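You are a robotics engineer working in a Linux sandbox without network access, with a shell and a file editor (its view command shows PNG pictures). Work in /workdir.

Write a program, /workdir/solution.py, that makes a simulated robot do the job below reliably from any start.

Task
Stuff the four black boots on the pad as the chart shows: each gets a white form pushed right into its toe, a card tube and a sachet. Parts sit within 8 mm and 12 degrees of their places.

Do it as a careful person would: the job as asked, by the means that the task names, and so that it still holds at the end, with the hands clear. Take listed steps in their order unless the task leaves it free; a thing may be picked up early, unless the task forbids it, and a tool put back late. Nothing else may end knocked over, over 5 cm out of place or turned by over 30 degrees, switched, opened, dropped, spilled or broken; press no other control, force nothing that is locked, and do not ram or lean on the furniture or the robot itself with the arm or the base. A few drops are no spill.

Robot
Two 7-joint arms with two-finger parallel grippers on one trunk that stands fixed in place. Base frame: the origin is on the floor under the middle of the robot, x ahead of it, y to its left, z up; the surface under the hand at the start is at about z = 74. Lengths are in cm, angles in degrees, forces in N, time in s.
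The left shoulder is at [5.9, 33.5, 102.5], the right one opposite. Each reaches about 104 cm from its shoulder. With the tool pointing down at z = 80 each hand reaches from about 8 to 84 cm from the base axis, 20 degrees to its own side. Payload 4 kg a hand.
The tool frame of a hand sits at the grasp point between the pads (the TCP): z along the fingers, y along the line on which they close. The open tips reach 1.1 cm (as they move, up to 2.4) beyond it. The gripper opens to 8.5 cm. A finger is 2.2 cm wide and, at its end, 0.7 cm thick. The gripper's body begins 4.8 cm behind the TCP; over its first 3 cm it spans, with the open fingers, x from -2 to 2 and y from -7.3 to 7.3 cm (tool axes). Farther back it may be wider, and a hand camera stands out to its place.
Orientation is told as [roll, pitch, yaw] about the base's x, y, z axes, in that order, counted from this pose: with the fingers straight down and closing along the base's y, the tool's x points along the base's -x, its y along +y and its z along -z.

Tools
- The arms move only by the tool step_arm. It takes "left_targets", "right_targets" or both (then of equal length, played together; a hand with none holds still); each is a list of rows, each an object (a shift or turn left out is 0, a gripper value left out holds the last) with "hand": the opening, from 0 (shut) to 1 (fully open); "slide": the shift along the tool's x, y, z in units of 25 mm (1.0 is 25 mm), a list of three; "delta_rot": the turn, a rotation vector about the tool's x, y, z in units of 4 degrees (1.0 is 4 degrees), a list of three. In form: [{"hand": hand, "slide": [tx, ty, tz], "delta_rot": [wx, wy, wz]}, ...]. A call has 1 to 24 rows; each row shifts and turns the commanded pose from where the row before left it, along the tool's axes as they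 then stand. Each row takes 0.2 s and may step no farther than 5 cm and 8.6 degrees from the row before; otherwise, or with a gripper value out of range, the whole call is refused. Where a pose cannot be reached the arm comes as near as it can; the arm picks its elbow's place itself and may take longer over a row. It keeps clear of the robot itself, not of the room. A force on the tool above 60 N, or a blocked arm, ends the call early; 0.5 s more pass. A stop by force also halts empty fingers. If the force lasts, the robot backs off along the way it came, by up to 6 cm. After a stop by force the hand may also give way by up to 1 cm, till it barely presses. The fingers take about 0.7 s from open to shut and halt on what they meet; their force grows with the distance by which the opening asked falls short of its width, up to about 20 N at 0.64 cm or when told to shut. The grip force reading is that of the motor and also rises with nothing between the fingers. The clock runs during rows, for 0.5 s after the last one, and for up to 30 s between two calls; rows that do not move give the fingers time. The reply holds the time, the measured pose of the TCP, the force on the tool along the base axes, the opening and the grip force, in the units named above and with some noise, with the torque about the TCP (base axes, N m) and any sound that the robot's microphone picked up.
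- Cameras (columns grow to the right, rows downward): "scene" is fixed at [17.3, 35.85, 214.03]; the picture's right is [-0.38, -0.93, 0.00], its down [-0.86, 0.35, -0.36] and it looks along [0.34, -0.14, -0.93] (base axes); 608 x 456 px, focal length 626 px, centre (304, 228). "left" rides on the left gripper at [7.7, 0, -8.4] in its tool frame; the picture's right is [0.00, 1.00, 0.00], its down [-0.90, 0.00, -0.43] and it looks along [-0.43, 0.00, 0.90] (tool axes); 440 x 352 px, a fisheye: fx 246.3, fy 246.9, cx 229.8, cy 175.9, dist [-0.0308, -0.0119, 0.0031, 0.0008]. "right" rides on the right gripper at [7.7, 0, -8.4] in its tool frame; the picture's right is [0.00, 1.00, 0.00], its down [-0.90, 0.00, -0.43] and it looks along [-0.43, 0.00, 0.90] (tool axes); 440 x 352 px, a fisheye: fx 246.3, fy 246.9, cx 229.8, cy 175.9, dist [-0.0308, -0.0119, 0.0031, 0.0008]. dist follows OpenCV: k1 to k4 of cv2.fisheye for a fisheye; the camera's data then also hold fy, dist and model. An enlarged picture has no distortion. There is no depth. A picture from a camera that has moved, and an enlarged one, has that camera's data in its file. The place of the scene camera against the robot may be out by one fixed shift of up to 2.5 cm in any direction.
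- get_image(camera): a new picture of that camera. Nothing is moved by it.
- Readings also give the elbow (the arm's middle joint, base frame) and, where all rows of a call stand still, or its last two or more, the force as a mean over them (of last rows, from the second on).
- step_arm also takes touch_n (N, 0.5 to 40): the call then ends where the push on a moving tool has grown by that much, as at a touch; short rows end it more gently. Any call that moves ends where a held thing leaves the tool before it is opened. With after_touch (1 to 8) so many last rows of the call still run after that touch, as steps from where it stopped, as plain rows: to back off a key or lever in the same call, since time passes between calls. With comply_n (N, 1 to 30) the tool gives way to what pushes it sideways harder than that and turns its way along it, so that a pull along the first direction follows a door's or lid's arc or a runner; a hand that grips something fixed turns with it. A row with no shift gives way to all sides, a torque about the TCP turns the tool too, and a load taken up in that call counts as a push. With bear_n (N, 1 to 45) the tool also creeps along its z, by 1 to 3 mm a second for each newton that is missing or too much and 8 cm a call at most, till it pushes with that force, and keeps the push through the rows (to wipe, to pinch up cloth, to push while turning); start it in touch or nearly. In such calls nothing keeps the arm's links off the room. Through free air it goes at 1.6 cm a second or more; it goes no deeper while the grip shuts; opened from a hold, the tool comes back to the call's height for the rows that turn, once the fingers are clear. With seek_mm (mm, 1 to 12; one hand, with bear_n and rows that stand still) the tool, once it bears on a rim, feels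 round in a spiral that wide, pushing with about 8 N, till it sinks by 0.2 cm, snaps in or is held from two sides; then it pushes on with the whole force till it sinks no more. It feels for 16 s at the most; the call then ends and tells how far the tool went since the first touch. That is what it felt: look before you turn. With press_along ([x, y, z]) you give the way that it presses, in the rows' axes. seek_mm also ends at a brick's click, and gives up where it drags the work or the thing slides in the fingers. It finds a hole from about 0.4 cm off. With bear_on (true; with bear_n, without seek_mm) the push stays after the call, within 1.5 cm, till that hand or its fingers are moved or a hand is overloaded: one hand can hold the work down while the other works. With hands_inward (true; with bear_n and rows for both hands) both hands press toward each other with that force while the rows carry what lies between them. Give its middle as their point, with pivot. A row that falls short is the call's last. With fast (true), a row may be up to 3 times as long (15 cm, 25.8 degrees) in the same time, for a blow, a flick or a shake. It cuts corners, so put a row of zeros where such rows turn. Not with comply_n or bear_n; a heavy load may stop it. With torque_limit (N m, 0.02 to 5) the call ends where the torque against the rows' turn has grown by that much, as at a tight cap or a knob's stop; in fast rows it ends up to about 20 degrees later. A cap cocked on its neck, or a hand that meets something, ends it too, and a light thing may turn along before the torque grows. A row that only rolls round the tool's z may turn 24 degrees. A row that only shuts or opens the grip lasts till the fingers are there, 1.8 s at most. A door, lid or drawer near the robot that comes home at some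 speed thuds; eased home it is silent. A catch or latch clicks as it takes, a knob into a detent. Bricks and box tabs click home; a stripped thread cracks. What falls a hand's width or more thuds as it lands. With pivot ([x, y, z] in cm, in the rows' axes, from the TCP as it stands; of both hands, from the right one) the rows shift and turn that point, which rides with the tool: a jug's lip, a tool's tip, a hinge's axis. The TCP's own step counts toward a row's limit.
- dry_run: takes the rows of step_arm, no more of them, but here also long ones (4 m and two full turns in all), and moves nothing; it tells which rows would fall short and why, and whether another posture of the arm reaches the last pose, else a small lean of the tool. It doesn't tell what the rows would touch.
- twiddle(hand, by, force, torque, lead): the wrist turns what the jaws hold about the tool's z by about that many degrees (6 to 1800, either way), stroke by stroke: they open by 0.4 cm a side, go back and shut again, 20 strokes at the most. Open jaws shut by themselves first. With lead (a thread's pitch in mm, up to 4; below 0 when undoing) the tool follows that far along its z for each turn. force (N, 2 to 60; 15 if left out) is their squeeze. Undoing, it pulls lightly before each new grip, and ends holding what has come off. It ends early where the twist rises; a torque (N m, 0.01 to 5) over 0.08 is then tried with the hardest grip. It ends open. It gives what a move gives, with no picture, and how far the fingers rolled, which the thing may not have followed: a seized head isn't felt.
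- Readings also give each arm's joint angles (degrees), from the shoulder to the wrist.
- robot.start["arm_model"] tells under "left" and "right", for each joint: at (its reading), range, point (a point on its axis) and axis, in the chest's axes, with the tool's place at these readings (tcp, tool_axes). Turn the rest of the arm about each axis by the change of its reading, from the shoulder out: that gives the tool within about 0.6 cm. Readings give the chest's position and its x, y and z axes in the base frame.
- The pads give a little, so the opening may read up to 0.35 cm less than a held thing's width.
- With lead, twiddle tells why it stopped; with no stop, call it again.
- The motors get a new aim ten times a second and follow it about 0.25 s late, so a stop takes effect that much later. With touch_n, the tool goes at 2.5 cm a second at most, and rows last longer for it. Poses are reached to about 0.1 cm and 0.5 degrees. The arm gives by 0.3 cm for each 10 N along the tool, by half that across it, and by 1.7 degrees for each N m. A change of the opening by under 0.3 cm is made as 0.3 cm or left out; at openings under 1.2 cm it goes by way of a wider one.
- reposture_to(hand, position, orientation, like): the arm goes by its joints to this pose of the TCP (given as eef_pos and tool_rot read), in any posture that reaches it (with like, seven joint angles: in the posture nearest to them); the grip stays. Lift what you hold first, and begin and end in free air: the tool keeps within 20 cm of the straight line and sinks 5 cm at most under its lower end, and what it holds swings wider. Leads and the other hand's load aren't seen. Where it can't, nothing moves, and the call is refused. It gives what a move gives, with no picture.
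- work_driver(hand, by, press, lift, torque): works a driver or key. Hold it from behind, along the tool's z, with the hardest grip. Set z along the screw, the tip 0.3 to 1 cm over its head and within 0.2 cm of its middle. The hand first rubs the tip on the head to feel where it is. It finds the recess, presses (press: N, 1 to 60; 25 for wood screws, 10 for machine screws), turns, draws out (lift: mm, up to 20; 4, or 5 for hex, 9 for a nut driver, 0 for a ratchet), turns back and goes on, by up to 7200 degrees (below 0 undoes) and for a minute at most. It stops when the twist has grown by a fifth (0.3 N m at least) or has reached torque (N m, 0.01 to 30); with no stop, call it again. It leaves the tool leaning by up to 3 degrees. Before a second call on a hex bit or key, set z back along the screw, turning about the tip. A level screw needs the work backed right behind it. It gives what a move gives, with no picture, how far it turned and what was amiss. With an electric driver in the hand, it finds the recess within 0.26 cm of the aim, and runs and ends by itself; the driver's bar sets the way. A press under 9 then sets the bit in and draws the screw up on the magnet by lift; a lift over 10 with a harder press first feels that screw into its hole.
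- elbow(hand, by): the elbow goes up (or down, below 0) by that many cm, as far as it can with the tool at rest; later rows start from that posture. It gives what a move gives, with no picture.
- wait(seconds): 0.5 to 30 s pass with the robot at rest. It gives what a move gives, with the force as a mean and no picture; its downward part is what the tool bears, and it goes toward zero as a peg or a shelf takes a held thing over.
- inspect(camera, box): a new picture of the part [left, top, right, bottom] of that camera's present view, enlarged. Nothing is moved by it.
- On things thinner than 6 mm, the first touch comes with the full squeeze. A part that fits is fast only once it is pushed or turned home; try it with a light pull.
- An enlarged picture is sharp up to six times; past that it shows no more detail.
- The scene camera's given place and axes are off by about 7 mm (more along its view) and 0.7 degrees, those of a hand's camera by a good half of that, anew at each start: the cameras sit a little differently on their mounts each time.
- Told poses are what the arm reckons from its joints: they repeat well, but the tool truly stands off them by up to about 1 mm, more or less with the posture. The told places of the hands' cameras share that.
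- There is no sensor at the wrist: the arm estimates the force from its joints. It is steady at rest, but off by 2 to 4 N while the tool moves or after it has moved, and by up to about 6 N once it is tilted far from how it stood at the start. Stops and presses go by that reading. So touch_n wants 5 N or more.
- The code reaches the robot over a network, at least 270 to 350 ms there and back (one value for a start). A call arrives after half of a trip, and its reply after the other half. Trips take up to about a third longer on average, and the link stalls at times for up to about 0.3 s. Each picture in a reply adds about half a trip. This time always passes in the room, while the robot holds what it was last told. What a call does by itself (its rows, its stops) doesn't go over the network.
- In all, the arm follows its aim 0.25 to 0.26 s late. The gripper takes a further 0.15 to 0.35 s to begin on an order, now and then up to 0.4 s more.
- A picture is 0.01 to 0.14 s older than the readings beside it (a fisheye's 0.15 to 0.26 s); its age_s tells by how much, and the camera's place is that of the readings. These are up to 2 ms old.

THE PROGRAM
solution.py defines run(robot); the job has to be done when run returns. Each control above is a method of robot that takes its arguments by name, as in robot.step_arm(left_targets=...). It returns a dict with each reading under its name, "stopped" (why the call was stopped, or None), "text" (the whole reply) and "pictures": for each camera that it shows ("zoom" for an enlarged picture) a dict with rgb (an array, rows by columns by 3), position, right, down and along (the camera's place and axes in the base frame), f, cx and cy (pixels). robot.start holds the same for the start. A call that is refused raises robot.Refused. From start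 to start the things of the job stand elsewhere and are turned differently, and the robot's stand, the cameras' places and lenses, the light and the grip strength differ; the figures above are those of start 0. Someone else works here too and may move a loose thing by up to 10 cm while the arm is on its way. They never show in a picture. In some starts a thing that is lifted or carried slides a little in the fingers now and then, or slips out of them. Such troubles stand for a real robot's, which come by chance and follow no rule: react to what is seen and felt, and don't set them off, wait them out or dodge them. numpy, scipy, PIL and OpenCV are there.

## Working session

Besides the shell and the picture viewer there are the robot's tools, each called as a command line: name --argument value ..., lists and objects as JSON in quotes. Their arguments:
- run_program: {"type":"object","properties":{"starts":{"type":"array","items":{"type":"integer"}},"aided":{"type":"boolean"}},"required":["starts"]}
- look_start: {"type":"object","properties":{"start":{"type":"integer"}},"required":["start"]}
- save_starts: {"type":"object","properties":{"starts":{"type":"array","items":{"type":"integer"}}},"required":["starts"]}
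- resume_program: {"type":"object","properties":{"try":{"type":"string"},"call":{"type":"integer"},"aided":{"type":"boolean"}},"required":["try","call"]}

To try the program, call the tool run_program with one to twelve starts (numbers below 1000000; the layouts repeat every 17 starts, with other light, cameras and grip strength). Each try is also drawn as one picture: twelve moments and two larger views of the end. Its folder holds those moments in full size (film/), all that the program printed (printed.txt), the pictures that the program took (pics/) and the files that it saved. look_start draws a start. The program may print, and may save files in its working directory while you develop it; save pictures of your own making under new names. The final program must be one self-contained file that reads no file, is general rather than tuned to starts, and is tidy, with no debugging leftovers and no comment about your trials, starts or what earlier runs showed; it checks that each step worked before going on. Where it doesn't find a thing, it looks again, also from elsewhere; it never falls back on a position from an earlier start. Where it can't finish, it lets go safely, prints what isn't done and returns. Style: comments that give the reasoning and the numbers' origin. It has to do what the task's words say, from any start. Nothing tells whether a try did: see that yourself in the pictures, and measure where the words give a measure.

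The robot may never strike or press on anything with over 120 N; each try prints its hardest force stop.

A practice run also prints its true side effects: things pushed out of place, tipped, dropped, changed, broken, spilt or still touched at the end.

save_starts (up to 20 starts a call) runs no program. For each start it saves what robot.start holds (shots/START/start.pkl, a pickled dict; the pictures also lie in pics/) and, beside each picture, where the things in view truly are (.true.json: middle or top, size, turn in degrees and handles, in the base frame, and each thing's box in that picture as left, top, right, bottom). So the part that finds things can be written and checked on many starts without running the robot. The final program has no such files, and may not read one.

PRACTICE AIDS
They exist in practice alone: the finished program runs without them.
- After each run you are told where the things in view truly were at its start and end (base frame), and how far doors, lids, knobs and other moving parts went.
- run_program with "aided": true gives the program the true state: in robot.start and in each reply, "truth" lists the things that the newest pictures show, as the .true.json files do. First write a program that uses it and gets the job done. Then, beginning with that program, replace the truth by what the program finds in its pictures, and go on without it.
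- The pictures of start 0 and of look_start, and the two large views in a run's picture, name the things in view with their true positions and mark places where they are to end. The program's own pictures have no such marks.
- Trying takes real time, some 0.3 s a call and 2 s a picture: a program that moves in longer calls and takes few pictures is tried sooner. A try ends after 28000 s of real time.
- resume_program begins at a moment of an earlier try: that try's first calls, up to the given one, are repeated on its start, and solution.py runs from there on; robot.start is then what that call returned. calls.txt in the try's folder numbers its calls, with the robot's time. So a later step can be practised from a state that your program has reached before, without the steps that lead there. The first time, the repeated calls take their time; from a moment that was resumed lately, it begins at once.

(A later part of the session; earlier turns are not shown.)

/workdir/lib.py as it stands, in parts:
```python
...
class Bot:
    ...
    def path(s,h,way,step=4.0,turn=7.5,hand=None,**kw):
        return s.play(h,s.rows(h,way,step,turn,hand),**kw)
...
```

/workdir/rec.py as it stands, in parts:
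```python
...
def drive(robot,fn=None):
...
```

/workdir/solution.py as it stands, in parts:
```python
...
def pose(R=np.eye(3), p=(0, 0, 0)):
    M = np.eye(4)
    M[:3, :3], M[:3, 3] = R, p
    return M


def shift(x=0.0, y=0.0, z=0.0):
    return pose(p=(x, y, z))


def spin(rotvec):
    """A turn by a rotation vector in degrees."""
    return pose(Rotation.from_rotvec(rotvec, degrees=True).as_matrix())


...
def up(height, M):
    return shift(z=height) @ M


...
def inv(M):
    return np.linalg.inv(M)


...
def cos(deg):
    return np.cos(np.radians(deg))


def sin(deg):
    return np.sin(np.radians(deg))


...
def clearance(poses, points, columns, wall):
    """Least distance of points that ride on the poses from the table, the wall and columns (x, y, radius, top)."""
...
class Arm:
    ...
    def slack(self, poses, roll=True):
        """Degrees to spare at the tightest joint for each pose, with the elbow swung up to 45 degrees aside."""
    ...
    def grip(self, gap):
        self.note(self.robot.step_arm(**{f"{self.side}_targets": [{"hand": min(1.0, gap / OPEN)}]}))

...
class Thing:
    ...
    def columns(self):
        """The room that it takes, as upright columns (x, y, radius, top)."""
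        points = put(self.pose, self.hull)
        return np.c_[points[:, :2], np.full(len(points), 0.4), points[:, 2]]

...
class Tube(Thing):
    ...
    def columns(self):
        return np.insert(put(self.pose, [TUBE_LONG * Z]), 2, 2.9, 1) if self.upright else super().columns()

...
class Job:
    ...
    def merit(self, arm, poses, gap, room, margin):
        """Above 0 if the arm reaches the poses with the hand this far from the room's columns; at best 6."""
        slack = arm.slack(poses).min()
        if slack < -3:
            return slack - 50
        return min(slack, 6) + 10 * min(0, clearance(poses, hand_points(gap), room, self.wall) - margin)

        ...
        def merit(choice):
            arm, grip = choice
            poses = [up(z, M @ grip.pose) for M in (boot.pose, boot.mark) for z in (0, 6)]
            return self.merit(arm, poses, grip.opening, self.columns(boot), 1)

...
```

run_program --starts '[247,203,210,323,254,311,224,208,315,327,253,242]'

```text
start 247: the program ran to its end; ended at 825 s after 404 calls; force stops 0; side effects: none; picture: runs/065_start247/film.png
truly, at the start (base frame, cm): marked boot pad middle [53.9, 21.8, 74.2], turned -87.0 degrees; left black boot middle [52.9, 39.9, 84.2], turned 3.0 degrees; right black boot middle [53.5, 28.8, 84.2], turned 3.0 degrees; left black boot middle [54.1, 14.8, 84.2], turned 3.0 degrees; right black boot middle [54.6, 3.6, 84.2], turned 3.0 degrees; white shoe form middle [46.7, 53.0, 78.9], turned -1.0 degrees; card tube middle [66.6, -11.9, 82.0], turned -79.0 degrees; silica gel sachet middle [42.0, -13.1, 77.1], turned -60.0 degrees; white shoe form middle [46.1, 67.1, 78.9], turned 2.0 degrees; card tube middle [63.4, -23.3, 82.0], turned 99.0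 degrees; silica gel sachet middle [45.5, -19.3, 77.1], turned -60.0 degrees; white shoe form middle [68.4, 53.7, 78.9], turned 1.0 degrees; card tube middle [77.6, -4.5, 82.0], turned 178.0 degrees; silica gel sachet middle [46.3, -10.6, 77.1], turned -60.0 degrees; white shoe form middle [66.4, 68.1, 78.9], turned 24.0 degrees; card tube middle [81.2, -13.4, 82.0], turned -50.0 degrees
truly, at the end (base frame, cm): marked boot pad middle [53.9, 21.8, 74.2], turned -87.0 degrees; left black boot middle [53.0, 39.9, 84.2], turned 3.0 degrees; right black boot middle [53.5, 28.8, 84.2], turned 3.0 degrees; left black boot middle [54.1, 14.8, 84.2], turned 3.0 degrees; right black boot middle [54.6, 3.6, 84.2], turned 3.0 degrees; card tube middle [45.0, 39.6, 85.7], turned -93.0 degrees; card tube middle [46.2, 14.3, 85.7], turned 104.0 degrees; white shoe form middle [58.6, 3.9, 81.4], turned 3.0 degrees; card tube middle [45.5, 28.4, 85.7], turned 166.0 degrees; silica gel sachet middle [46.9, 3.4, 80.3], turned 179.0 degrees; white shoe form middle [58.0, 15.0, 81.4], turned 2.0 degrees; card tube middle [46.5, 3.1, 85.7], turned -77.0 degrees; link plate middle [45.2, 81.6, 77.2], turned 0.0 degrees; left sole middle [57.4, -55.9, 76.7], turned 0.0 degrees; size plug middle [52.7, 81.8, 76.3], turned -90.0 degrees; link pin middle [44.5, 86.6, 77.4], turned -90.0 degrees
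Done: each boot has its form, tube and sachet.

start 203: the program ran to its end; ended at 914 s after 443 calls; force stops 0; side effects: none; picture: runs/065_start203/film.png
truly, at the start (base frame, cm): marked boot pad middle [64.7, 21.0, 74.2], turned -90.0 degrees; left black boot middle [64.6, 39.2, 84.2], turned 0.0 degrees; right black boot middle [64.6, 28.0, 84.2], turned 0.0 degrees; left black boot middle [64.6, 14.0, 84.2], turned 0.0 degrees; right black boot middle [64.6, 2.8, 84.2], turned 0.0 degrees; white shoe form middle [51.0, 51.2, 78.9], turned 1.0 degrees; card tube middle [65.9, -13.8, 82.0], turned -68.0 degrees; silica gel sachet middle [49.3, -11.7, 77.1], turned -85.0 degrees; white shoe form middle [50.9, 65.6, 78.9], turned -4.0 degrees; card tube middle [60.5, -30.2, 82.0], turned 170.0 degrees; silica gel sachet middle [49.9, -18.8, 77.1], turned -85.0 degrees; white shoe form middle [74.1, 52.2, 78.9], turned -7.0 degrees; card tube middle [78.8, -11.0, 82.0], turned 14.0 degrees; silica gel sachet middle [54.2, -11.2, 77.1], turned -85.0 degrees; white shoe form middle [68.8, 63.2, 78.9], turned 1.0 degrees; card tube middle [87.8, -24.0, 82.0], turned 34.0 degrees
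truly, at the end (base frame, cm): marked boot pad middle [64.7, 21.0, 74.2], turned -90.0 degrees; left black boot middle [64.6, 39.4, 84.2], turned -1.0 degrees; right black boot middle [64.6, 28.0, 84.2], turned 0.0 degrees; left black boot middle [64.6, 14.0, 84.2], turned 0.0 degrees; right black boot middle [64.6, 2.8, 84.2], turned 0.0 degrees; white shoe form middle [68.5, 39.2, 81.4], turned -1.0 degrees; card tube middle [56.6, 2.7, 85.7], turned -151.0 degrees; silica gel sachet middle [57.0, 2.7, 80.3], turned -180.0 degrees; white shoe form middle [68.8, 28.1, 81.4], turned 2.0 degrees; card tube middle [56.6, 28.0, 85.7], turned 155.0 degrees; white shoe form middle [68.6, 2.8, 81.4], turned 1.0 degrees; card tube middle [56.7, 39.7, 85.7], turned -8.0 degrees; white shoe form middle [68.4, 14.1, 81.4], turned 0.0 degrees; card tube middle [56.9, 14.0, 85.7], turned 64.0 degrees; link plate middle [50.2, 81.6, 77.2], turned 0.0 degrees
Trouble: the tube slipped out.
Done: each boot has its form, tube and sachet.

start 210: the program ran to its end; ended at 838 s after 412 calls; force stops 0; side effects: none; picture: runs/065_start210/film.png
truly, at the start (base frame, cm): marked boot pad middle [53.6, 16.7, 74.2], turned -89.0 degrees; left black boot middle [53.1, 34.9, 84.2], turned 1.0 degrees; right black boot middle [53.4, 23.8, 84.2], turned 1.0 degrees; left black boot middle [53.7, 9.7, 84.2], turned 1.0 degrees; right black boot middle [54.0, -1.4, 84.2], turned 1.0 degrees; white shoe form middle [40.1, 48.2, 78.9], turned 3.0 degrees; card tube middle [55.3, -17.4, 82.0], turned 152.0 degrees; silica gel sachet middle [37.0, -14.5, 77.1], turned -100.0 degrees; white shoe form middle [41.2, 59.7, 78.9], turned -2.0 degrees; card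 tube middle [47.7, -31.9, 82.0], turned -139.0 degrees; silica gel sachet middle [35.8, -21.6, 77.1], turned -100.0 degrees; white shoe form middle [62.3, 48.9, 78.9], turned 3.0 degrees; card tube middle [67.2, -13.8, 82.0], turned 19.0 degrees; silica gel sachet middle [41.9, -15.3, 77.1], turned -100.0 degrees; white shoe form middle [66.9, 59.1, 78.9], turned 10.0 degrees; card tube middle [66.0, -29.5, 82.0], turned -71.0 degrees
truly, at the end (base frame, cm): marked boot pad middle [53.7, 16.7, 74.2], turned -89.0 degrees; left black boot middle [53.1, 34.9, 84.2], turned 1.0 degrees; right black boot middle [53.4, 23.8, 84.2], turned 1.0 degrees; left black boot middle [53.8, 9.7, 84.2], turned 1.0 degrees; right black boot middle [54.1, -1.4, 84.2], turned 1.0 degrees; white shoe form middle [57.1, 35.0, 81.4], turned 1.0 degrees; card tube middle [45.0, 34.9, 85.7], turned -163.0 degrees; silica gel sachet middle [46.1, -1.6, 80.3], turned -176.0 degrees; white shoe form middle [57.5, 23.9, 81.4], turned 3.0 degrees; card tube middle [45.8, 9.5, 85.7], turned -137.0 degrees; white shoe form middle [57.6, 9.9, 81.4], turned 1.0 degrees; card tube middle [45.6, 23.7, 85.7], turned -10.0 degrees; white shoe form middle [58.0, -1.3, 81.4], turned 2.0 degrees; card tube middle [46.0, -1.6, 85.7], turned -70.0 degrees; link plate middle [40.2, 76.6, 77.2], turned 0.0 degrees; left sole middle [52.4, -60.9, 76.7], turned 0.0 degrees
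Done: each boot has its form, tube and sachet.

start 323: the program ran to its end; ended at 981 s after 481 calls; force stops 0; side effects: none; picture: runs/065_start323/film.png
truly, at the start (base frame, cm): marked boot pad middle [62.2, 16.5, 74.2], turned -90.0 degrees; left black boot middle [62.1, 34.7, 84.2], turned 0.0 degrees; right black boot middle [62.1, 23.5, 84.2], turned 0.0 degrees; left black boot middle [62.1, 9.5, 84.2], turned 0.0 degrees; right black boot middle [62.1, -1.7, 84.2], turned 0.0 degrees; white shoe form middle [50.1, 48.1, 78.9], turned 3.0 degrees; card tube middle [60.7, -14.5, 82.0], turned 77.0 degrees; silica gel sachet middle [44.3, -16.7, 77.1], turned -89.0 degrees; white shoe form middle [50.6, 61.2, 78.9], turned -5.0 degrees; card tube middle [70.3, -31.4, 82.0], turned -39.0 degrees; silica gel sachet middle [44.4, -23.9, 77.1], turned -89.0 degrees; white shoe form middle [69.2, 47.6, 78.9], turned -1.0 degrees; card tube middle [71.9, -14.5, 82.0], turned 111.0 degrees; silica gel sachet middle [49.3, -16.6, 77.1], turned -89.0 degrees; white shoe form middle [79.7, 59.1, 78.9], turned 7.0 degrees; card tube middle [94.4, -15.7, 82.0], turned 95.0 degrees
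truly, at the end (base frame, cm): marked boot pad middle [62.2, 16.5, 74.2], turned -90.0 degrees; left black boot middle [62.2, 34.7, 84.2], turned 0.0 degrees; right black boot middle [62.1, 23.5, 84.2], turned 0.0 degrees; left black boot middle [62.2, 9.4, 84.2], turned 0.0 degrees; right black boot middle [62.1, -1.7, 84.2], turned 0.0 degrees; white shoe form middle [66.2, 34.5, 81.4], turned -1.0 degrees; card tube middle [54.0, 35.0, 85.7], turned 44.0 degrees; silica gel sachet middle [54.7, -1.9, 80.3], turned -180.0 degrees; white shoe form middle [66.0, 23.6, 81.4], turned 1.0 degrees; card tube middle [54.2, 9.5, 85.7], turned -10.0 degrees; white shoe form middle [65.9, 9.6, 81.4], turned 0.0 degrees; card tube middle [54.3, 23.5, 85.7], turned 96.0 degrees; white shoe form middle [66.0, -1.8, 81.4], turned 1.0 degrees; card tube middle [54.3, -1.8, 85.7], turned -135.0 degrees; link plate middle [50.2, 76.6, 77.2], turned 0.0 degrees; link pin middle [49.5, 81.6, 77.4], turned -90.0 degrees
Trouble: the tube slipped out.
Trouble: the tube slipped out.
Done: each boot has its form, tube and sachet.

start 254: the program ran to its end; ended at 821 s after 404 calls; force stops 0; side effects: none; picture: runs/065_start254/film.png
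truly, at the start (base frame, cm): marked boot pad middle [64.7, 21.0, 74.2], turned -90.0 degrees; left black boot middle [64.6, 39.2, 84.2], turned 0.0 degrees; right black boot middle [64.6, 28.0, 84.2], turned 0.0 degrees; left black boot middle [64.6, 14.0, 84.2], turned 0.0 degrees; right black boot middle [64.6, 2.8, 84.2], turned 0.0 degrees; white shoe form middle [51.0, 51.2, 78.9], turned 1.0 degrees; card tube middle [65.9, -13.8, 82.0], turned -68.0 degrees; silica gel sachet middle [49.3, -11.7, 77.1], turned -85.0 degrees; white shoe form middle [50.9, 65.6, 78.9], turned -4.0 degrees; card tube middle [60.5, -30.2, 82.0], turned 170.0 degrees; silica gel sachet middle [49.9, -18.8, 77.1], turned -85.0 degrees; white shoe form middle [74.1, 52.2, 78.9], turned -7.0 degrees; card tube middle [78.8, -11.1, 82.0], turned 14.0 degrees; silica gel sachet middle [54.2, -11.2, 77.1], turned -85.0 degrees; white shoe form middle [68.8, 63.2, 78.9], turned 1.0 degrees; card tube middle [87.8, -24.0, 82.0], turned 34.0 degrees
truly, at the end (base frame, cm): marked boot pad middle [64.7, 21.0, 74.2], turned -90.0 degrees; left black boot middle [64.6, 39.2, 84.2], turned 0.0 degrees; right black boot middle [64.6, 28.0, 84.2], turned 0.0 degrees; left black boot middle [64.6, 14.0, 84.2], turned 0.0 degrees; right black boot middle [64.6, 2.8, 84.2], turned 0.0 degrees; white shoe form middle [68.4, 39.4, 81.4], turned -1.0 degrees; card tube middle [56.5, 39.6, 85.7], turned -72.0 degrees; silica gel sachet middle [57.0, 2.8, 80.3], turned -180.0 degrees; white shoe form middle [68.5, 28.0, 81.4], turned 1.0 degrees; card tube middle [56.6, 14.0, 85.7], turned -160.0 degrees; white shoe form middle [68.5, 2.9, 81.4], turned 1.0 degrees; card tube middle [56.4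, 28.0, 85.7], turned -1.0 degrees; white shoe form middle [68.6, 13.9, 81.4], turned -1.0 degrees; card tube middle [56.6, 2.8, 85.7], turned 5.0 degrees; link plate middle [50.2, 81.6, 77.2], turned 0.0 degrees
Done: each boot has its form, tube and sachet.

start 311: the program ran to its end; ended at 922 s after 435 calls; force stops 0; side effects: none; picture: runs/065_start311/film.png
truly, at the start (base frame, cm): marked boot pad middle [57.2, 11.8, 74.2], turned -92.0 degrees; left black boot middle [57.8, 30.0, 84.2], turned -2.0 degrees; right black boot middle [57.4, 18.9, 84.2], turned -2.0 degrees; left black boot middle [56.9, 4.8, 84.2], turned -2.0 degrees; right black boot middle [56.5, -6.3, 84.2], turned -2.0 degrees; white shoe form middle [46.9, 43.0, 78.9], turned 3.0 degrees; card tube middle [80.6, -16.3, 82.0], turned -4.0 degrees; silica gel sachet middle [50.1, -19.1, 77.1], turned -90.0 degrees; white shoe form middle [46.2, 57.1, 78.9], turned 3.0 degrees; card tube middle [61.9, -38.5, 82.0], turned 13.0 degrees; silica gel sachet middle [50.2, -26.3, 77.1], turned -90.0 degrees; white shoe form middle [66.2, 44.4, 78.9], turned 0.0 degrees; card tube middle [82.5, -28.1, 82.0], turned -163.0 degrees; silica gel sachet middle [55.1, -19.0, 77.1], turned -90.0 degrees; white shoe form middle [67.5, 55.0, 78.9], turned -3.0 degrees; card tube middle [64.0, -23.1, 82.0], turned -104.0 degrees
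truly, at the end (base frame, cm): marked boot pad middle [57.2, 11.8, 74.2], turned -92.0 degrees; left black boot middle [57.8, 30.0, 84.2], turned -2.0 degrees; right black boot middle [57.4, 18.9, 84.2], turned -2.0 degrees; left black boot middle [57.0, 4.8, 84.2], turned -2.0 degrees; right black boot middle [56.6, -6.2, 84.2], turned -3.0 degrees; white shoe form middle [60.6, -6.3, 81.4], turned -2.0 degrees; card tube middle [49.4, 19.0, 85.7], turned 10.0 degrees; silica gel sachet middle [48.5, -5.7, 80.3], turned -1.0 degrees; white shoe form middle [61.8, 29.7, 81.4], turned -2.0 degrees; card tube middle [49.3, 5.2, 85.7], turned 11.0 degrees; white shoe form middle [61.4, 18.8, 81.4], turned -1.0 degrees; card tube middle [48.6, -5.9, 85.7], turned 164.0 degrees; white shoe form middle [60.7, 4.7, 81.4], turned 0.0 degrees; card tube middle [50.0, 30.4, 85.7], turned -107.0 degrees; link plate middle [45.2, 71.6, 77.2], turned 0.0 degrees; link pin middle [44.5, 76.7, 77.4], turned -90.0 degrees
Done: each boot has its form, tube and sachet.

start 224: the program ran to its end; ended at 822 s after 404 calls; force stops 0; side effects: none; picture: runs/065_start224/film.png
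truly, at the start (base frame, cm): marked boot pad middle [49.9, 15.7, 74.2], turned -88.0 degrees; left black boot middle [49.3, 33.8, 84.2], turned 2.0 degrees; right black boot middle [49.6, 22.7, 84.2], turned 2.0 degrees; left black boot middle [50.0, 8.6, 84.2], turned 2.0 degrees; right black boot middle [50.3, -2.5, 84.2], turned 2.0 degrees; white shoe form middle [42.0, 47.6, 78.9], turned 7.0 degrees; card tube middle [54.2, -16.6, 82.0], turned -111.0 degrees; silica gel sachet middle [39.4, -17.9, 77.1], turned -102.0 degrees; white shoe form middle [42.4, 62.3, 78.9], turned -1.0 degrees; card tube middle [63.4, -31.1, 82.0], turned -89.0 degrees; silica gel sachet middle [38.0, -25.0, 77.1], turned -102.0 degrees; white shoe form middle [65.0, 47.4, 78.9], turned -2.0 degrees; card tube middle [71.7, -10.7, 82.0], turned 166.0 degrees; silica gel sachet middle [44.3, -18.9, 77.1], turned -102.0 degrees; white shoe form middle [68.8, 60.9, 78.9], turned 4.0 degrees; card tube middle [73.7, -20.0, 82.0], turned 107.0 degrees
truly, at the end (base frame, cm): marked boot pad middle [50.0, 15.7, 74.2], turned -88.0 degrees; left black boot middle [49.4, 33.9, 84.2], turned 1.0 degrees; right black boot middle [49.7, 22.8, 84.2], turned 1.0 degrees; left black boot middle [50.1, 8.8, 84.2], turned 1.0 degrees; right black boot middle [50.4, -2.3, 84.2], turned 1.0 degrees; white shoe form middle [54.4, -2.1, 81.4], turned 2.0 degrees; card tube middle [41.4, 33.8, 85.7], turned -95.0 degrees; silica gel sachet middle [42.7, -2.5, 80.3], turned -178.0 degrees; white shoe form middle [53.2, 34.1, 81.4], turned 1.0 degrees; card tube middle [42.4, -2.5, 85.7], turned -88.0 degrees; white shoe form middle [53.6, 22.7, 81.4], turned 3.0 degrees; card tube middle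 [41.7, 22.5, 85.7], turned -163.0 degrees; white shoe form middle [54.1, 8.8, 81.4], turned -1.0 degrees; card tube middle [42.2, 8.6, 85.7], turned 107.0 degrees; link plate middle [40.2, 76.6, 77.2], turned 0.0 degrees; left sole middle [52.4, -60.9, 76.7], turned 0.0 degrees
Done: each boot has its form, tube and sachet.

start 208: the program ran to its end; ended at 986 s after 452 calls; force stops 0; side effects: none; picture: runs/065_start208/film.png
truly, at the start (base frame, cm): marked boot pad middle [48.4, 22.3, 74.2], turned -89.0 degrees; left black boot middle [48.1, 40.4, 84.2], turned 1.0 degrees; right black boot middle [48.3, 29.3, 84.2], turned 1.0 degrees; left black boot middle [48.4, 15.3, 84.2], turned 1.0 degrees; right black boot middle [48.6, 4.1, 84.2], turned 1.0 degrees; white shoe form middle [34.6, 53.0, 78.9], turned 3.0 degrees; card tube middle [51.8, -14.0, 82.0], turned -74.0 degrees; silica gel sachet middle [29.6, -11.7, 77.1], turned -78.0 degrees; white shoe form middle [36.8, 63.8, 78.9], turned -9.0 degrees; card tube middle [54.9, -26.0, 82.0], turned 41.0 degrees; silica gel sachet middle [31.0, -18.8, 77.1], turned -78.0 degrees; white shoe form middle [55.4, 53.2, 78.9], turned -2.0 degrees; card tube middle [60.2, -8.5, 82.0], turned 77.0 degrees; silica gel sachet middle [34.4, -10.7, 77.1], turned -78.0 degrees; white shoe form middle [67.6, 63.1, 78.9], turned -1.0 degrees; card tube middle [73.5, -14.4, 82.0], turned -43.0 degrees
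truly, at the end (base frame, cm): marked boot pad middle [48.5, 22.3, 74.2], turned -89.0 degrees; left black boot middle [48.2, 40.5, 84.2], turned 1.0 degrees; right black boot middle [48.3, 29.3, 84.2], turned 0.0 degrees; left black boot middle [48.5, 15.3, 84.2], turned 1.0 degrees; right black boot middle [48.6, 4.1, 84.2], turned 1.0 degrees; card tube middle [40.6, 29.1, 85.7], turned -74.0 degrees; silica gel sachet middle [41.0, 3.9, 80.3], turned -177.0 degrees; card tube middle [40.4, 15.3, 85.7], turned 56.0 degrees; white shoe form middle [52.5, 15.3, 81.4], turned 0.0 degrees; card tube middle [40.4, 40.4, 85.7], turned 76.0 degrees; white shoe form middle [52.6, 4.1, 81.4], turned 2.0 degrees; card tube middle [40.6, 3.9, 85.7], turned -42.0 degrees; left sole middle [47.5, -55.9, 76.7], turned 0.0 degrees; size plug middle [42.7, 81.8, 76.3], turned -90.0 degrees
Trouble: the form slipped out.
Done: each boot has its form, tube and sachet.

start 315: the program ran to its end; ended at 868 s after 420 calls; force stops 0; side effects: none; picture: runs/065_start315/film.png
truly, at the start (base frame, cm): marked boot pad middle [53.9, 21.8, 74.2], turned -87.0 degrees; left black boot middle [52.9, 39.9, 84.2], turned 3.0 degrees; right black boot middle [53.4, 28.8, 84.2], turned 3.0 degrees; left black boot middle [54.1, 14.8, 84.2], turned 3.0 degrees; right black boot middle [54.6, 3.6, 84.2], turned 3.0 degrees; white shoe form middle [46.7, 53.1, 78.9], turned -1.0 degrees; card tube middle [66.6, -11.9, 82.0], turned -79.0 degrees; silica gel sachet middle [42.0, -13.1, 77.1], turned -60.0 degrees; white shoe form middle [46.1, 67.1, 78.9], turned 2.0 degrees; card tube middle [63.4, -23.3, 82.0], turned 99.0 degrees; silica gel sachet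 middle [45.6, -19.3, 77.1], turned -60.0 degrees; white shoe form middle [68.4, 53.7, 78.9], turned 1.0 degrees; card tube middle [77.6, -4.4, 82.0], turned 178.0 degrees; silica gel sachet middle [46.4, -10.6, 77.1], turned -60.0 degrees; white shoe form middle [66.4, 68.1, 78.9], turned 24.0 degrees; card tube middle [81.2, -13.4, 82.0], turned -50.0 degrees
truly, at the end (base frame, cm): marked boot pad middle [53.9, 21.8, 74.2], turned -87.0 degrees; left black boot middle [52.9, 39.9, 84.2], turned 3.0 degrees; right black boot middle [53.5, 28.8, 84.2], turned 3.0 degrees; left black boot middle [54.1, 14.8, 84.2], turned 3.0 degrees; right black boot middle [54.6, 3.6, 84.2], turned 3.0 degrees; white shoe form middle [57.5, 29.0, 81.4], turned 4.0 degrees; card tube middle [45.2, 39.9, 85.7], turned -93.0 degrees; white shoe form middle [57.0, 40.0, 81.4], turned 2.0 degrees; card tube middle [46.3, 14.4, 85.7], turned 102.0 degrees; white shoe form middle [58.6, 3.8, 81.4], turned 3.0 degrees; card tube middle [45.4, 28.3, 85.7], turned 166.0 degrees; silica gel sachet middle [46.6, 3.0, 80.3], turned -177.0 degrees; white shoe form middle [58.1, 14.9, 81.4], turned 2.0 degrees; card tube middle [46.6, 3.2, 85.7], turned -76.0 degrees; link plate middle [45.2, 81.6, 77.2], turned 0.0 degrees; left sole middle [57.5, -55.9, 76.7], turned 0.0 degrees
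Done: each boot has its form, tube and sachet.

start 327: the program ran to its end; ended at 889 s after 419 calls; force stops 0; side effects: none; picture: runs/065_start327/film.png
truly, at the start (base frame, cm): marked boot pad middle [48.4, 22.3, 74.2], turned -89.0 degrees; left black boot middle [48.1, 40.4, 84.2], turned 1.0 degrees; right black boot middle [48.3, 29.3, 84.2], turned 1.0 degrees; left black boot middle [48.4, 15.2, 84.2], turned 1.0 degrees; right black boot middle [48.6, 4.1, 84.2], turned 1.0 degrees; white shoe form middle [34.6, 53.0, 78.9], turned 3.0 degrees; card tube middle [51.8, -14.0, 82.0], turned -74.0 degrees; silica gel sachet middle [29.6, -11.7, 77.1], turned -78.0 degrees; white shoe form middle [36.8, 63.8, 78.9], turned -9.0 degrees; card tube middle [54.9, -26.0, 82.0], turned 41.0 degrees; silica gel sachet middle [31.0, -18.8, 77.1], turned -78.0 degrees; white shoe form middle [55.4, 53.1, 78.9], turned -2.0 degrees; card tube middle [60.2, -8.5, 82.0], turned 77.0 degrees; silica gel sachet middle [34.4, -10.7, 77.1], turned -78.0 degrees; white shoe form middle [67.6, 63.1, 78.9], turned -1.0 degrees; card tube middle [73.5, -14.4, 82.0], turned -43.0 degrees
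truly, at the end (base frame, cm): marked boot pad middle [48.5, 22.3, 74.2], turned -89.0 degrees; left black boot middle [48.1, 40.4, 84.2], turned 1.0 degrees; right black boot middle [48.3, 29.4, 84.2], turned 0.0 degrees; left black boot middle [48.5, 15.3, 84.2], turned 1.0 degrees; right black boot middle [48.6, 4.1, 84.2], turned 1.0 degrees; card tube middle [40.3, 29.4, 85.7], turned -75.0 degrees; silica gel sachet middle [41.0, 3.9, 80.3], turned -178.0 degrees; white shoe form middle [52.3, 29.4, 81.4], turned 1.0 degrees; card tube middle [40.6, 15.2, 85.7], turned 56.0 degrees; white shoe form middle [52.3, 15.4, 81.4], turned 0.0 degrees; card tube middle [40.2, 40.4, 85.7], turned 76.0 degrees; white shoe form middle [52.5, 4.1, 81.4], turned 1.0 degrees; card tube middle [40.6, 3.9, 85.7], turned -43.0 degrees; left sole middle [47.4, -55.9, 76.7], turned 0.0 degrees; link plate middle [35.2, 81.6, 77.2], turned 0.0 degrees; size plug middle [42.7, 81.8, 76.3], turned -90.0 degrees
Done: each boot has its form, tube and sachet.

start 253: the program ran to its end; ended at 913 s after 433 calls; force stops 0; side effects: none; picture: runs/065_start253/film.png
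truly, at the start (base frame, cm): marked boot pad middle [51.0, 22.4, 74.2], turned -89.0 degrees; left black boot middle [50.7, 40.5, 84.2], turned 1.0 degrees; right black boot middle [50.9, 29.4, 84.2], turned 1.0 degrees; left black boot middle [51.0, 15.3, 84.2], turned 1.0 degrees; right black boot middle [51.2, 4.2, 84.2], turned 1.0 degrees; white shoe form middle [43.1, 52.8, 78.9], turned 1.0 degrees; card tube middle [58.7, -12.1, 82.0], turned -122.0 degrees; silica gel sachet middle [34.2, -7.9, 77.1], turned -92.0 degrees; white shoe form middle [40.4, 62.8, 78.9], turned 1.0 degrees; card tube middle [47.8, -24.2, 82.0], turned 28.0 degrees; silica gel sachet middle [34.0, -15.1, 77.1], turned -92.0 degrees; white shoe form middle [68.0, 53.3, 78.9], turned 2.0 degrees; card tube middle [71.8, -4.6, 82.0], turned -73.0 degrees; silica gel sachet middle [39.2, -8.0, 77.1], turned -92.0 degrees; white shoe form middle [61.2, 65.5, 78.9], turned -26.0 degrees; card tube middle [65.9, -28.6, 82.0], turned 87.0 degrees
truly, at the end (base frame, cm): marked boot pad middle [51.1, 22.3, 74.2], turned -89.0 degrees; left black boot middle [50.7, 40.5, 84.2], turned 1.0 degrees; right black boot middle [50.9, 29.3, 84.2], turned 1.0 degrees; left black boot middle [51.1, 15.3, 84.2], turned 1.0 degrees; right black boot middle [51.2, 4.2, 84.2], turned 1.0 degrees; white shoe form middle [54.9, 29.4, 81.4], turned 3.0 degrees; card tube middle [42.8, 40.5, 85.7], turned -105.0 degrees; silica gel sachet middle [43.6, 4.3, 80.3], turned 179.0 degrees; white shoe form middle [54.7, 40.4, 81.4], turned 1.0 degrees; card tube middle [43.3, 15.4, 85.7], turned 88.0 degrees; white shoe form middle [55.0, 15.3, 81.4], turned 0.0 degrees; card tube middle [42.9, 29.2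, 85.7], turned -87.0 degrees; white shoe form middle [55.2, 4.3, 81.4], turned 2.0 degrees; card tube middle [43.2, 4.2, 85.7], turned 88.0 degrees; link plate middle [40.2, 81.6, 77.2], turned 0.0 degrees; left sole middle [52.4, -55.9, 76.7], turned 0.0 degrees
Done: each boot has its form, tube and sachet.

start 242: the program ran to its end; ended at 808 s after 401 calls; force stops 0; side effects: none; picture: runs/065_start242/film.png
truly, at the start (base frame, cm): marked boot pad middle [48.4, 22.3, 74.2], turned -89.0 degrees; left black boot middle [48.1, 40.4, 84.2], turned 1.0 degrees; right black boot middle [48.3, 29.3, 84.2], turned 1.0 degrees; left black boot middle [48.4, 15.2, 84.2], turned 1.0 degrees; right black boot middle [48.6, 4.1, 84.2], turned 1.0 degrees; white shoe form middle [34.6, 53.0, 78.9], turned 3.0 degrees; card tube middle [51.8, -14.0, 82.0], turned -74.0 degrees; silica gel sachet middle [29.6, -11.7, 77.1], turned -78.0 degrees; white shoe form middle [36.8, 63.8, 78.9], turned -9.0 degrees; card tube middle [54.9, -26.0, 82.0], turned 41.0 degrees; silica gel sachet middle [31.0, -18.8, 77.1], turned -78.0 degrees; white shoe form middle [55.4, 53.1, 78.9], turned -2.0 degrees; card tube middle [60.2, -8.5, 82.0], turned 77.0 degrees; silica gel sachet middle [34.4, -10.7, 77.1], turned -78.0 degrees; white shoe form middle [67.6, 63.1, 78.9], turned -1.0 degrees; card tube middle [73.5, -14.4, 82.0], turned -43.0 degrees
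truly, at the end (base frame, cm): marked boot pad middle [48.5, 22.3, 74.2], turned -89.0 degrees; left black boot middle [48.1, 40.4, 84.2], turned 1.0 degrees; right black boot middle [48.3, 29.3, 84.2], turned 1.0 degrees; left black boot middle [48.5, 15.2, 84.2], turned 1.0 degrees; right black boot middle [48.6, 4.1, 84.2], turned 1.0 degrees; card tube middle [40.3, 29.0, 85.7], turned -74.0 degrees; silica gel sachet middle [40.7, 4.1, 80.3], turned -179.0 degrees; card tube middle [40.6, 15.2, 85.7], turned 56.0 degrees; white shoe form middle [52.5, 15.1, 81.4], turned 0.0 degrees; card tube middle [40.0, 40.4, 85.7], turned 76.0 degrees; white shoe form middle [52.5, 4.2, 81.4], turned 1.0 degrees; card tube middle [40.4, 4.1, 85.7], turned -42.0 degrees; left sole middle [47.4, -55.9, 76.7], turned 0.0 degrees; size plug middle [42.7, 81.8, 76.3], turned -90.0 degrees
Done: each boot has its form, tube and sachet.
```

```bash
cd /workdir && cp final.py fallback4.py && cat zs.py; python zs.py '065*' 4 && cp v/a.png v/b.png && python zs.py '064*' 4
```

```text
"""dev: contact sheet of the last zoom pictures of unaided runs"""
import glob,sys,cv2,numpy as np,ds
ims=[];lab=[]
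n=int(sys.argv[2]) if len(sys.argv)>2 else 4
for d in sorted(glob.glob(f'/workdir/runs/{sys.argv[1]}')):
    Zs=sorted(glob.glob(d+'/pics/*zoom*.png'))
    for f in Zs[-n:]:
        im=cv2.imread(f)[...,::-1]; ims.append(im[70:370,70:370]); lab.append(d.split('start')[1]+' '+f.split('/')[-1][:3])
ds.sheet(ims,lab,cols=8,sc=float(sys.argv[3]) if len(sys.argv)>3 else 0.55,g=0.35)
```

View /workdir/v/b.png

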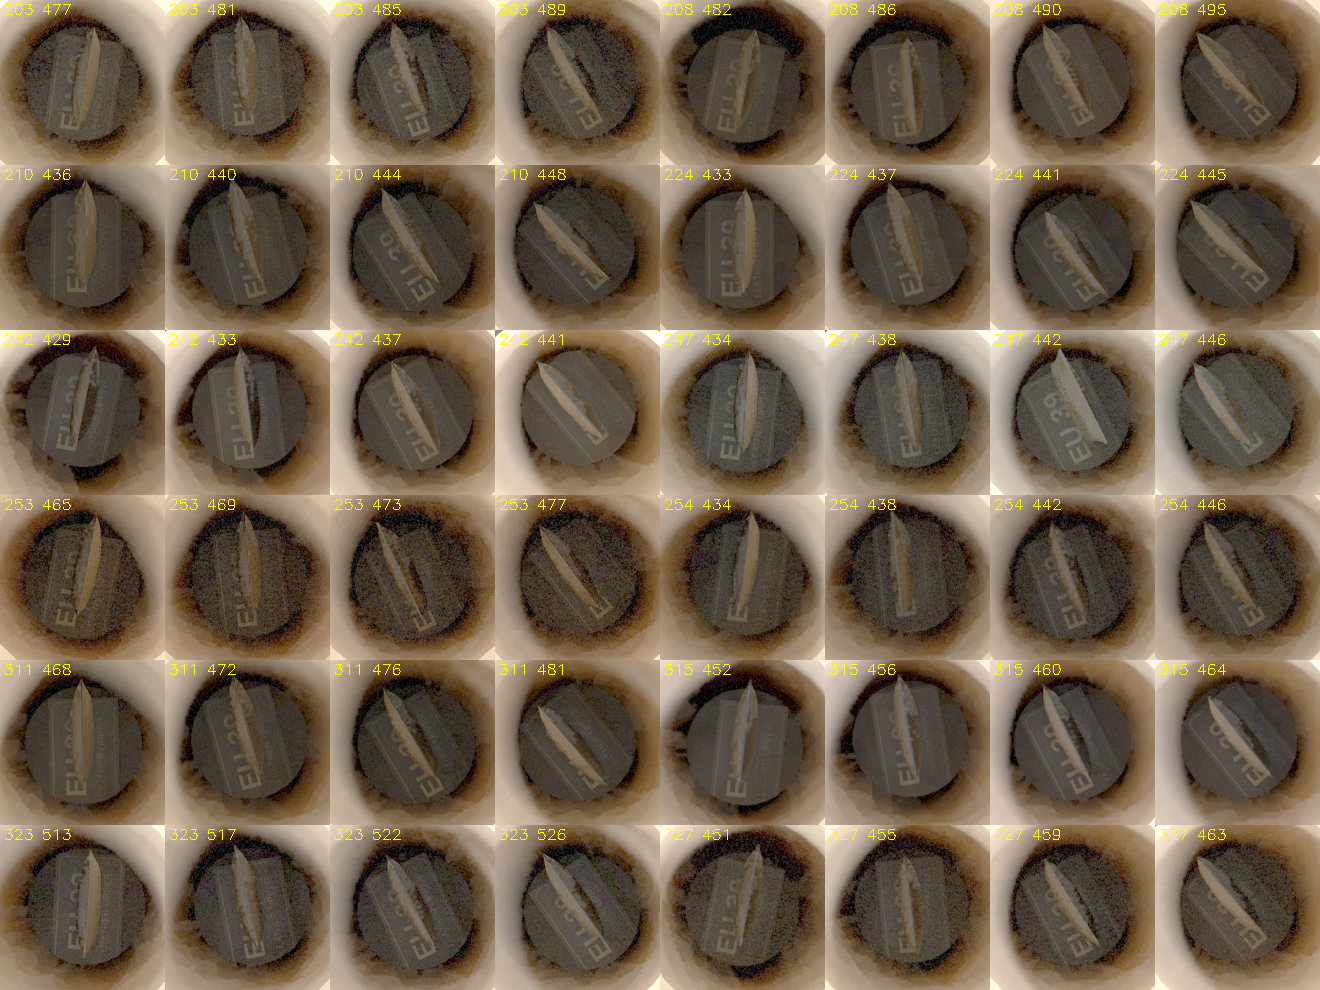

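```bash
cd /workdir && ls stub* && cat > stub_moved.py <<'E'
import sys; sys.path.insert(0,'/workdir')
import numpy as np
from rec import drive
def run(robot):
    def go(job,r):
        import final as F
        rng=np.random.default_rng(int(abs(robot.start['pictures']['scene']['rgb'].astype(int).sum())))
        orig=job.approach; count={}
        when={k:rng.integers(0,3) for k in ('form','tube','sachet')}
        def approach(arm,thing,station,landmark):
            n=count[thing.name]=count.get(thing.name,-1)+1
            if n==when[thing.name]:
                group=[t for t in job.loose if t is thing or thing.name=='sachet' and t.name in('rack','sachet')]
                old=[t.pose for t in group]; c=F.shift(*(landmark or thing).centre)
                for _ in range(60):
                    a,d,yaw=rng.uniform(0,360),rng.uniform(3,10),rng.uniform(-25,25)
                    D=F.shift(d*F.cos(a),d*F.sin(a))@c@F.spin(yaw*F.Z)@F.inv(c)
                    goal=D@thing.pose@thing.grip.pose
                    hull=D@(landmark or thing).pose
                    room=np.vstack([t.columns() for t in job.boots+job.loose if t not in group])
                    free=F.clearance([F.up(3,hull)],(landmark or thing).hull,room+(0,0,0,99),job.wall)>0.5
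                    if free and job.merit(arm,[station(goal)],thing.grip.opening,job.columns(),0.5)>0 and arm.slack([goal]).min()>0:
                        for t in group: t.pose=D@t.pose
                        print(f'[{r.n}] MOVED',thing.name,round(d,1),round(a),round(yaw)); break
            return orig(arm,thing,station,landmark)
        job.approach=approach
        job.run()
    drive(robot,go)
E
cp stub_moved.py solution.py
```

```text
stub.py
```

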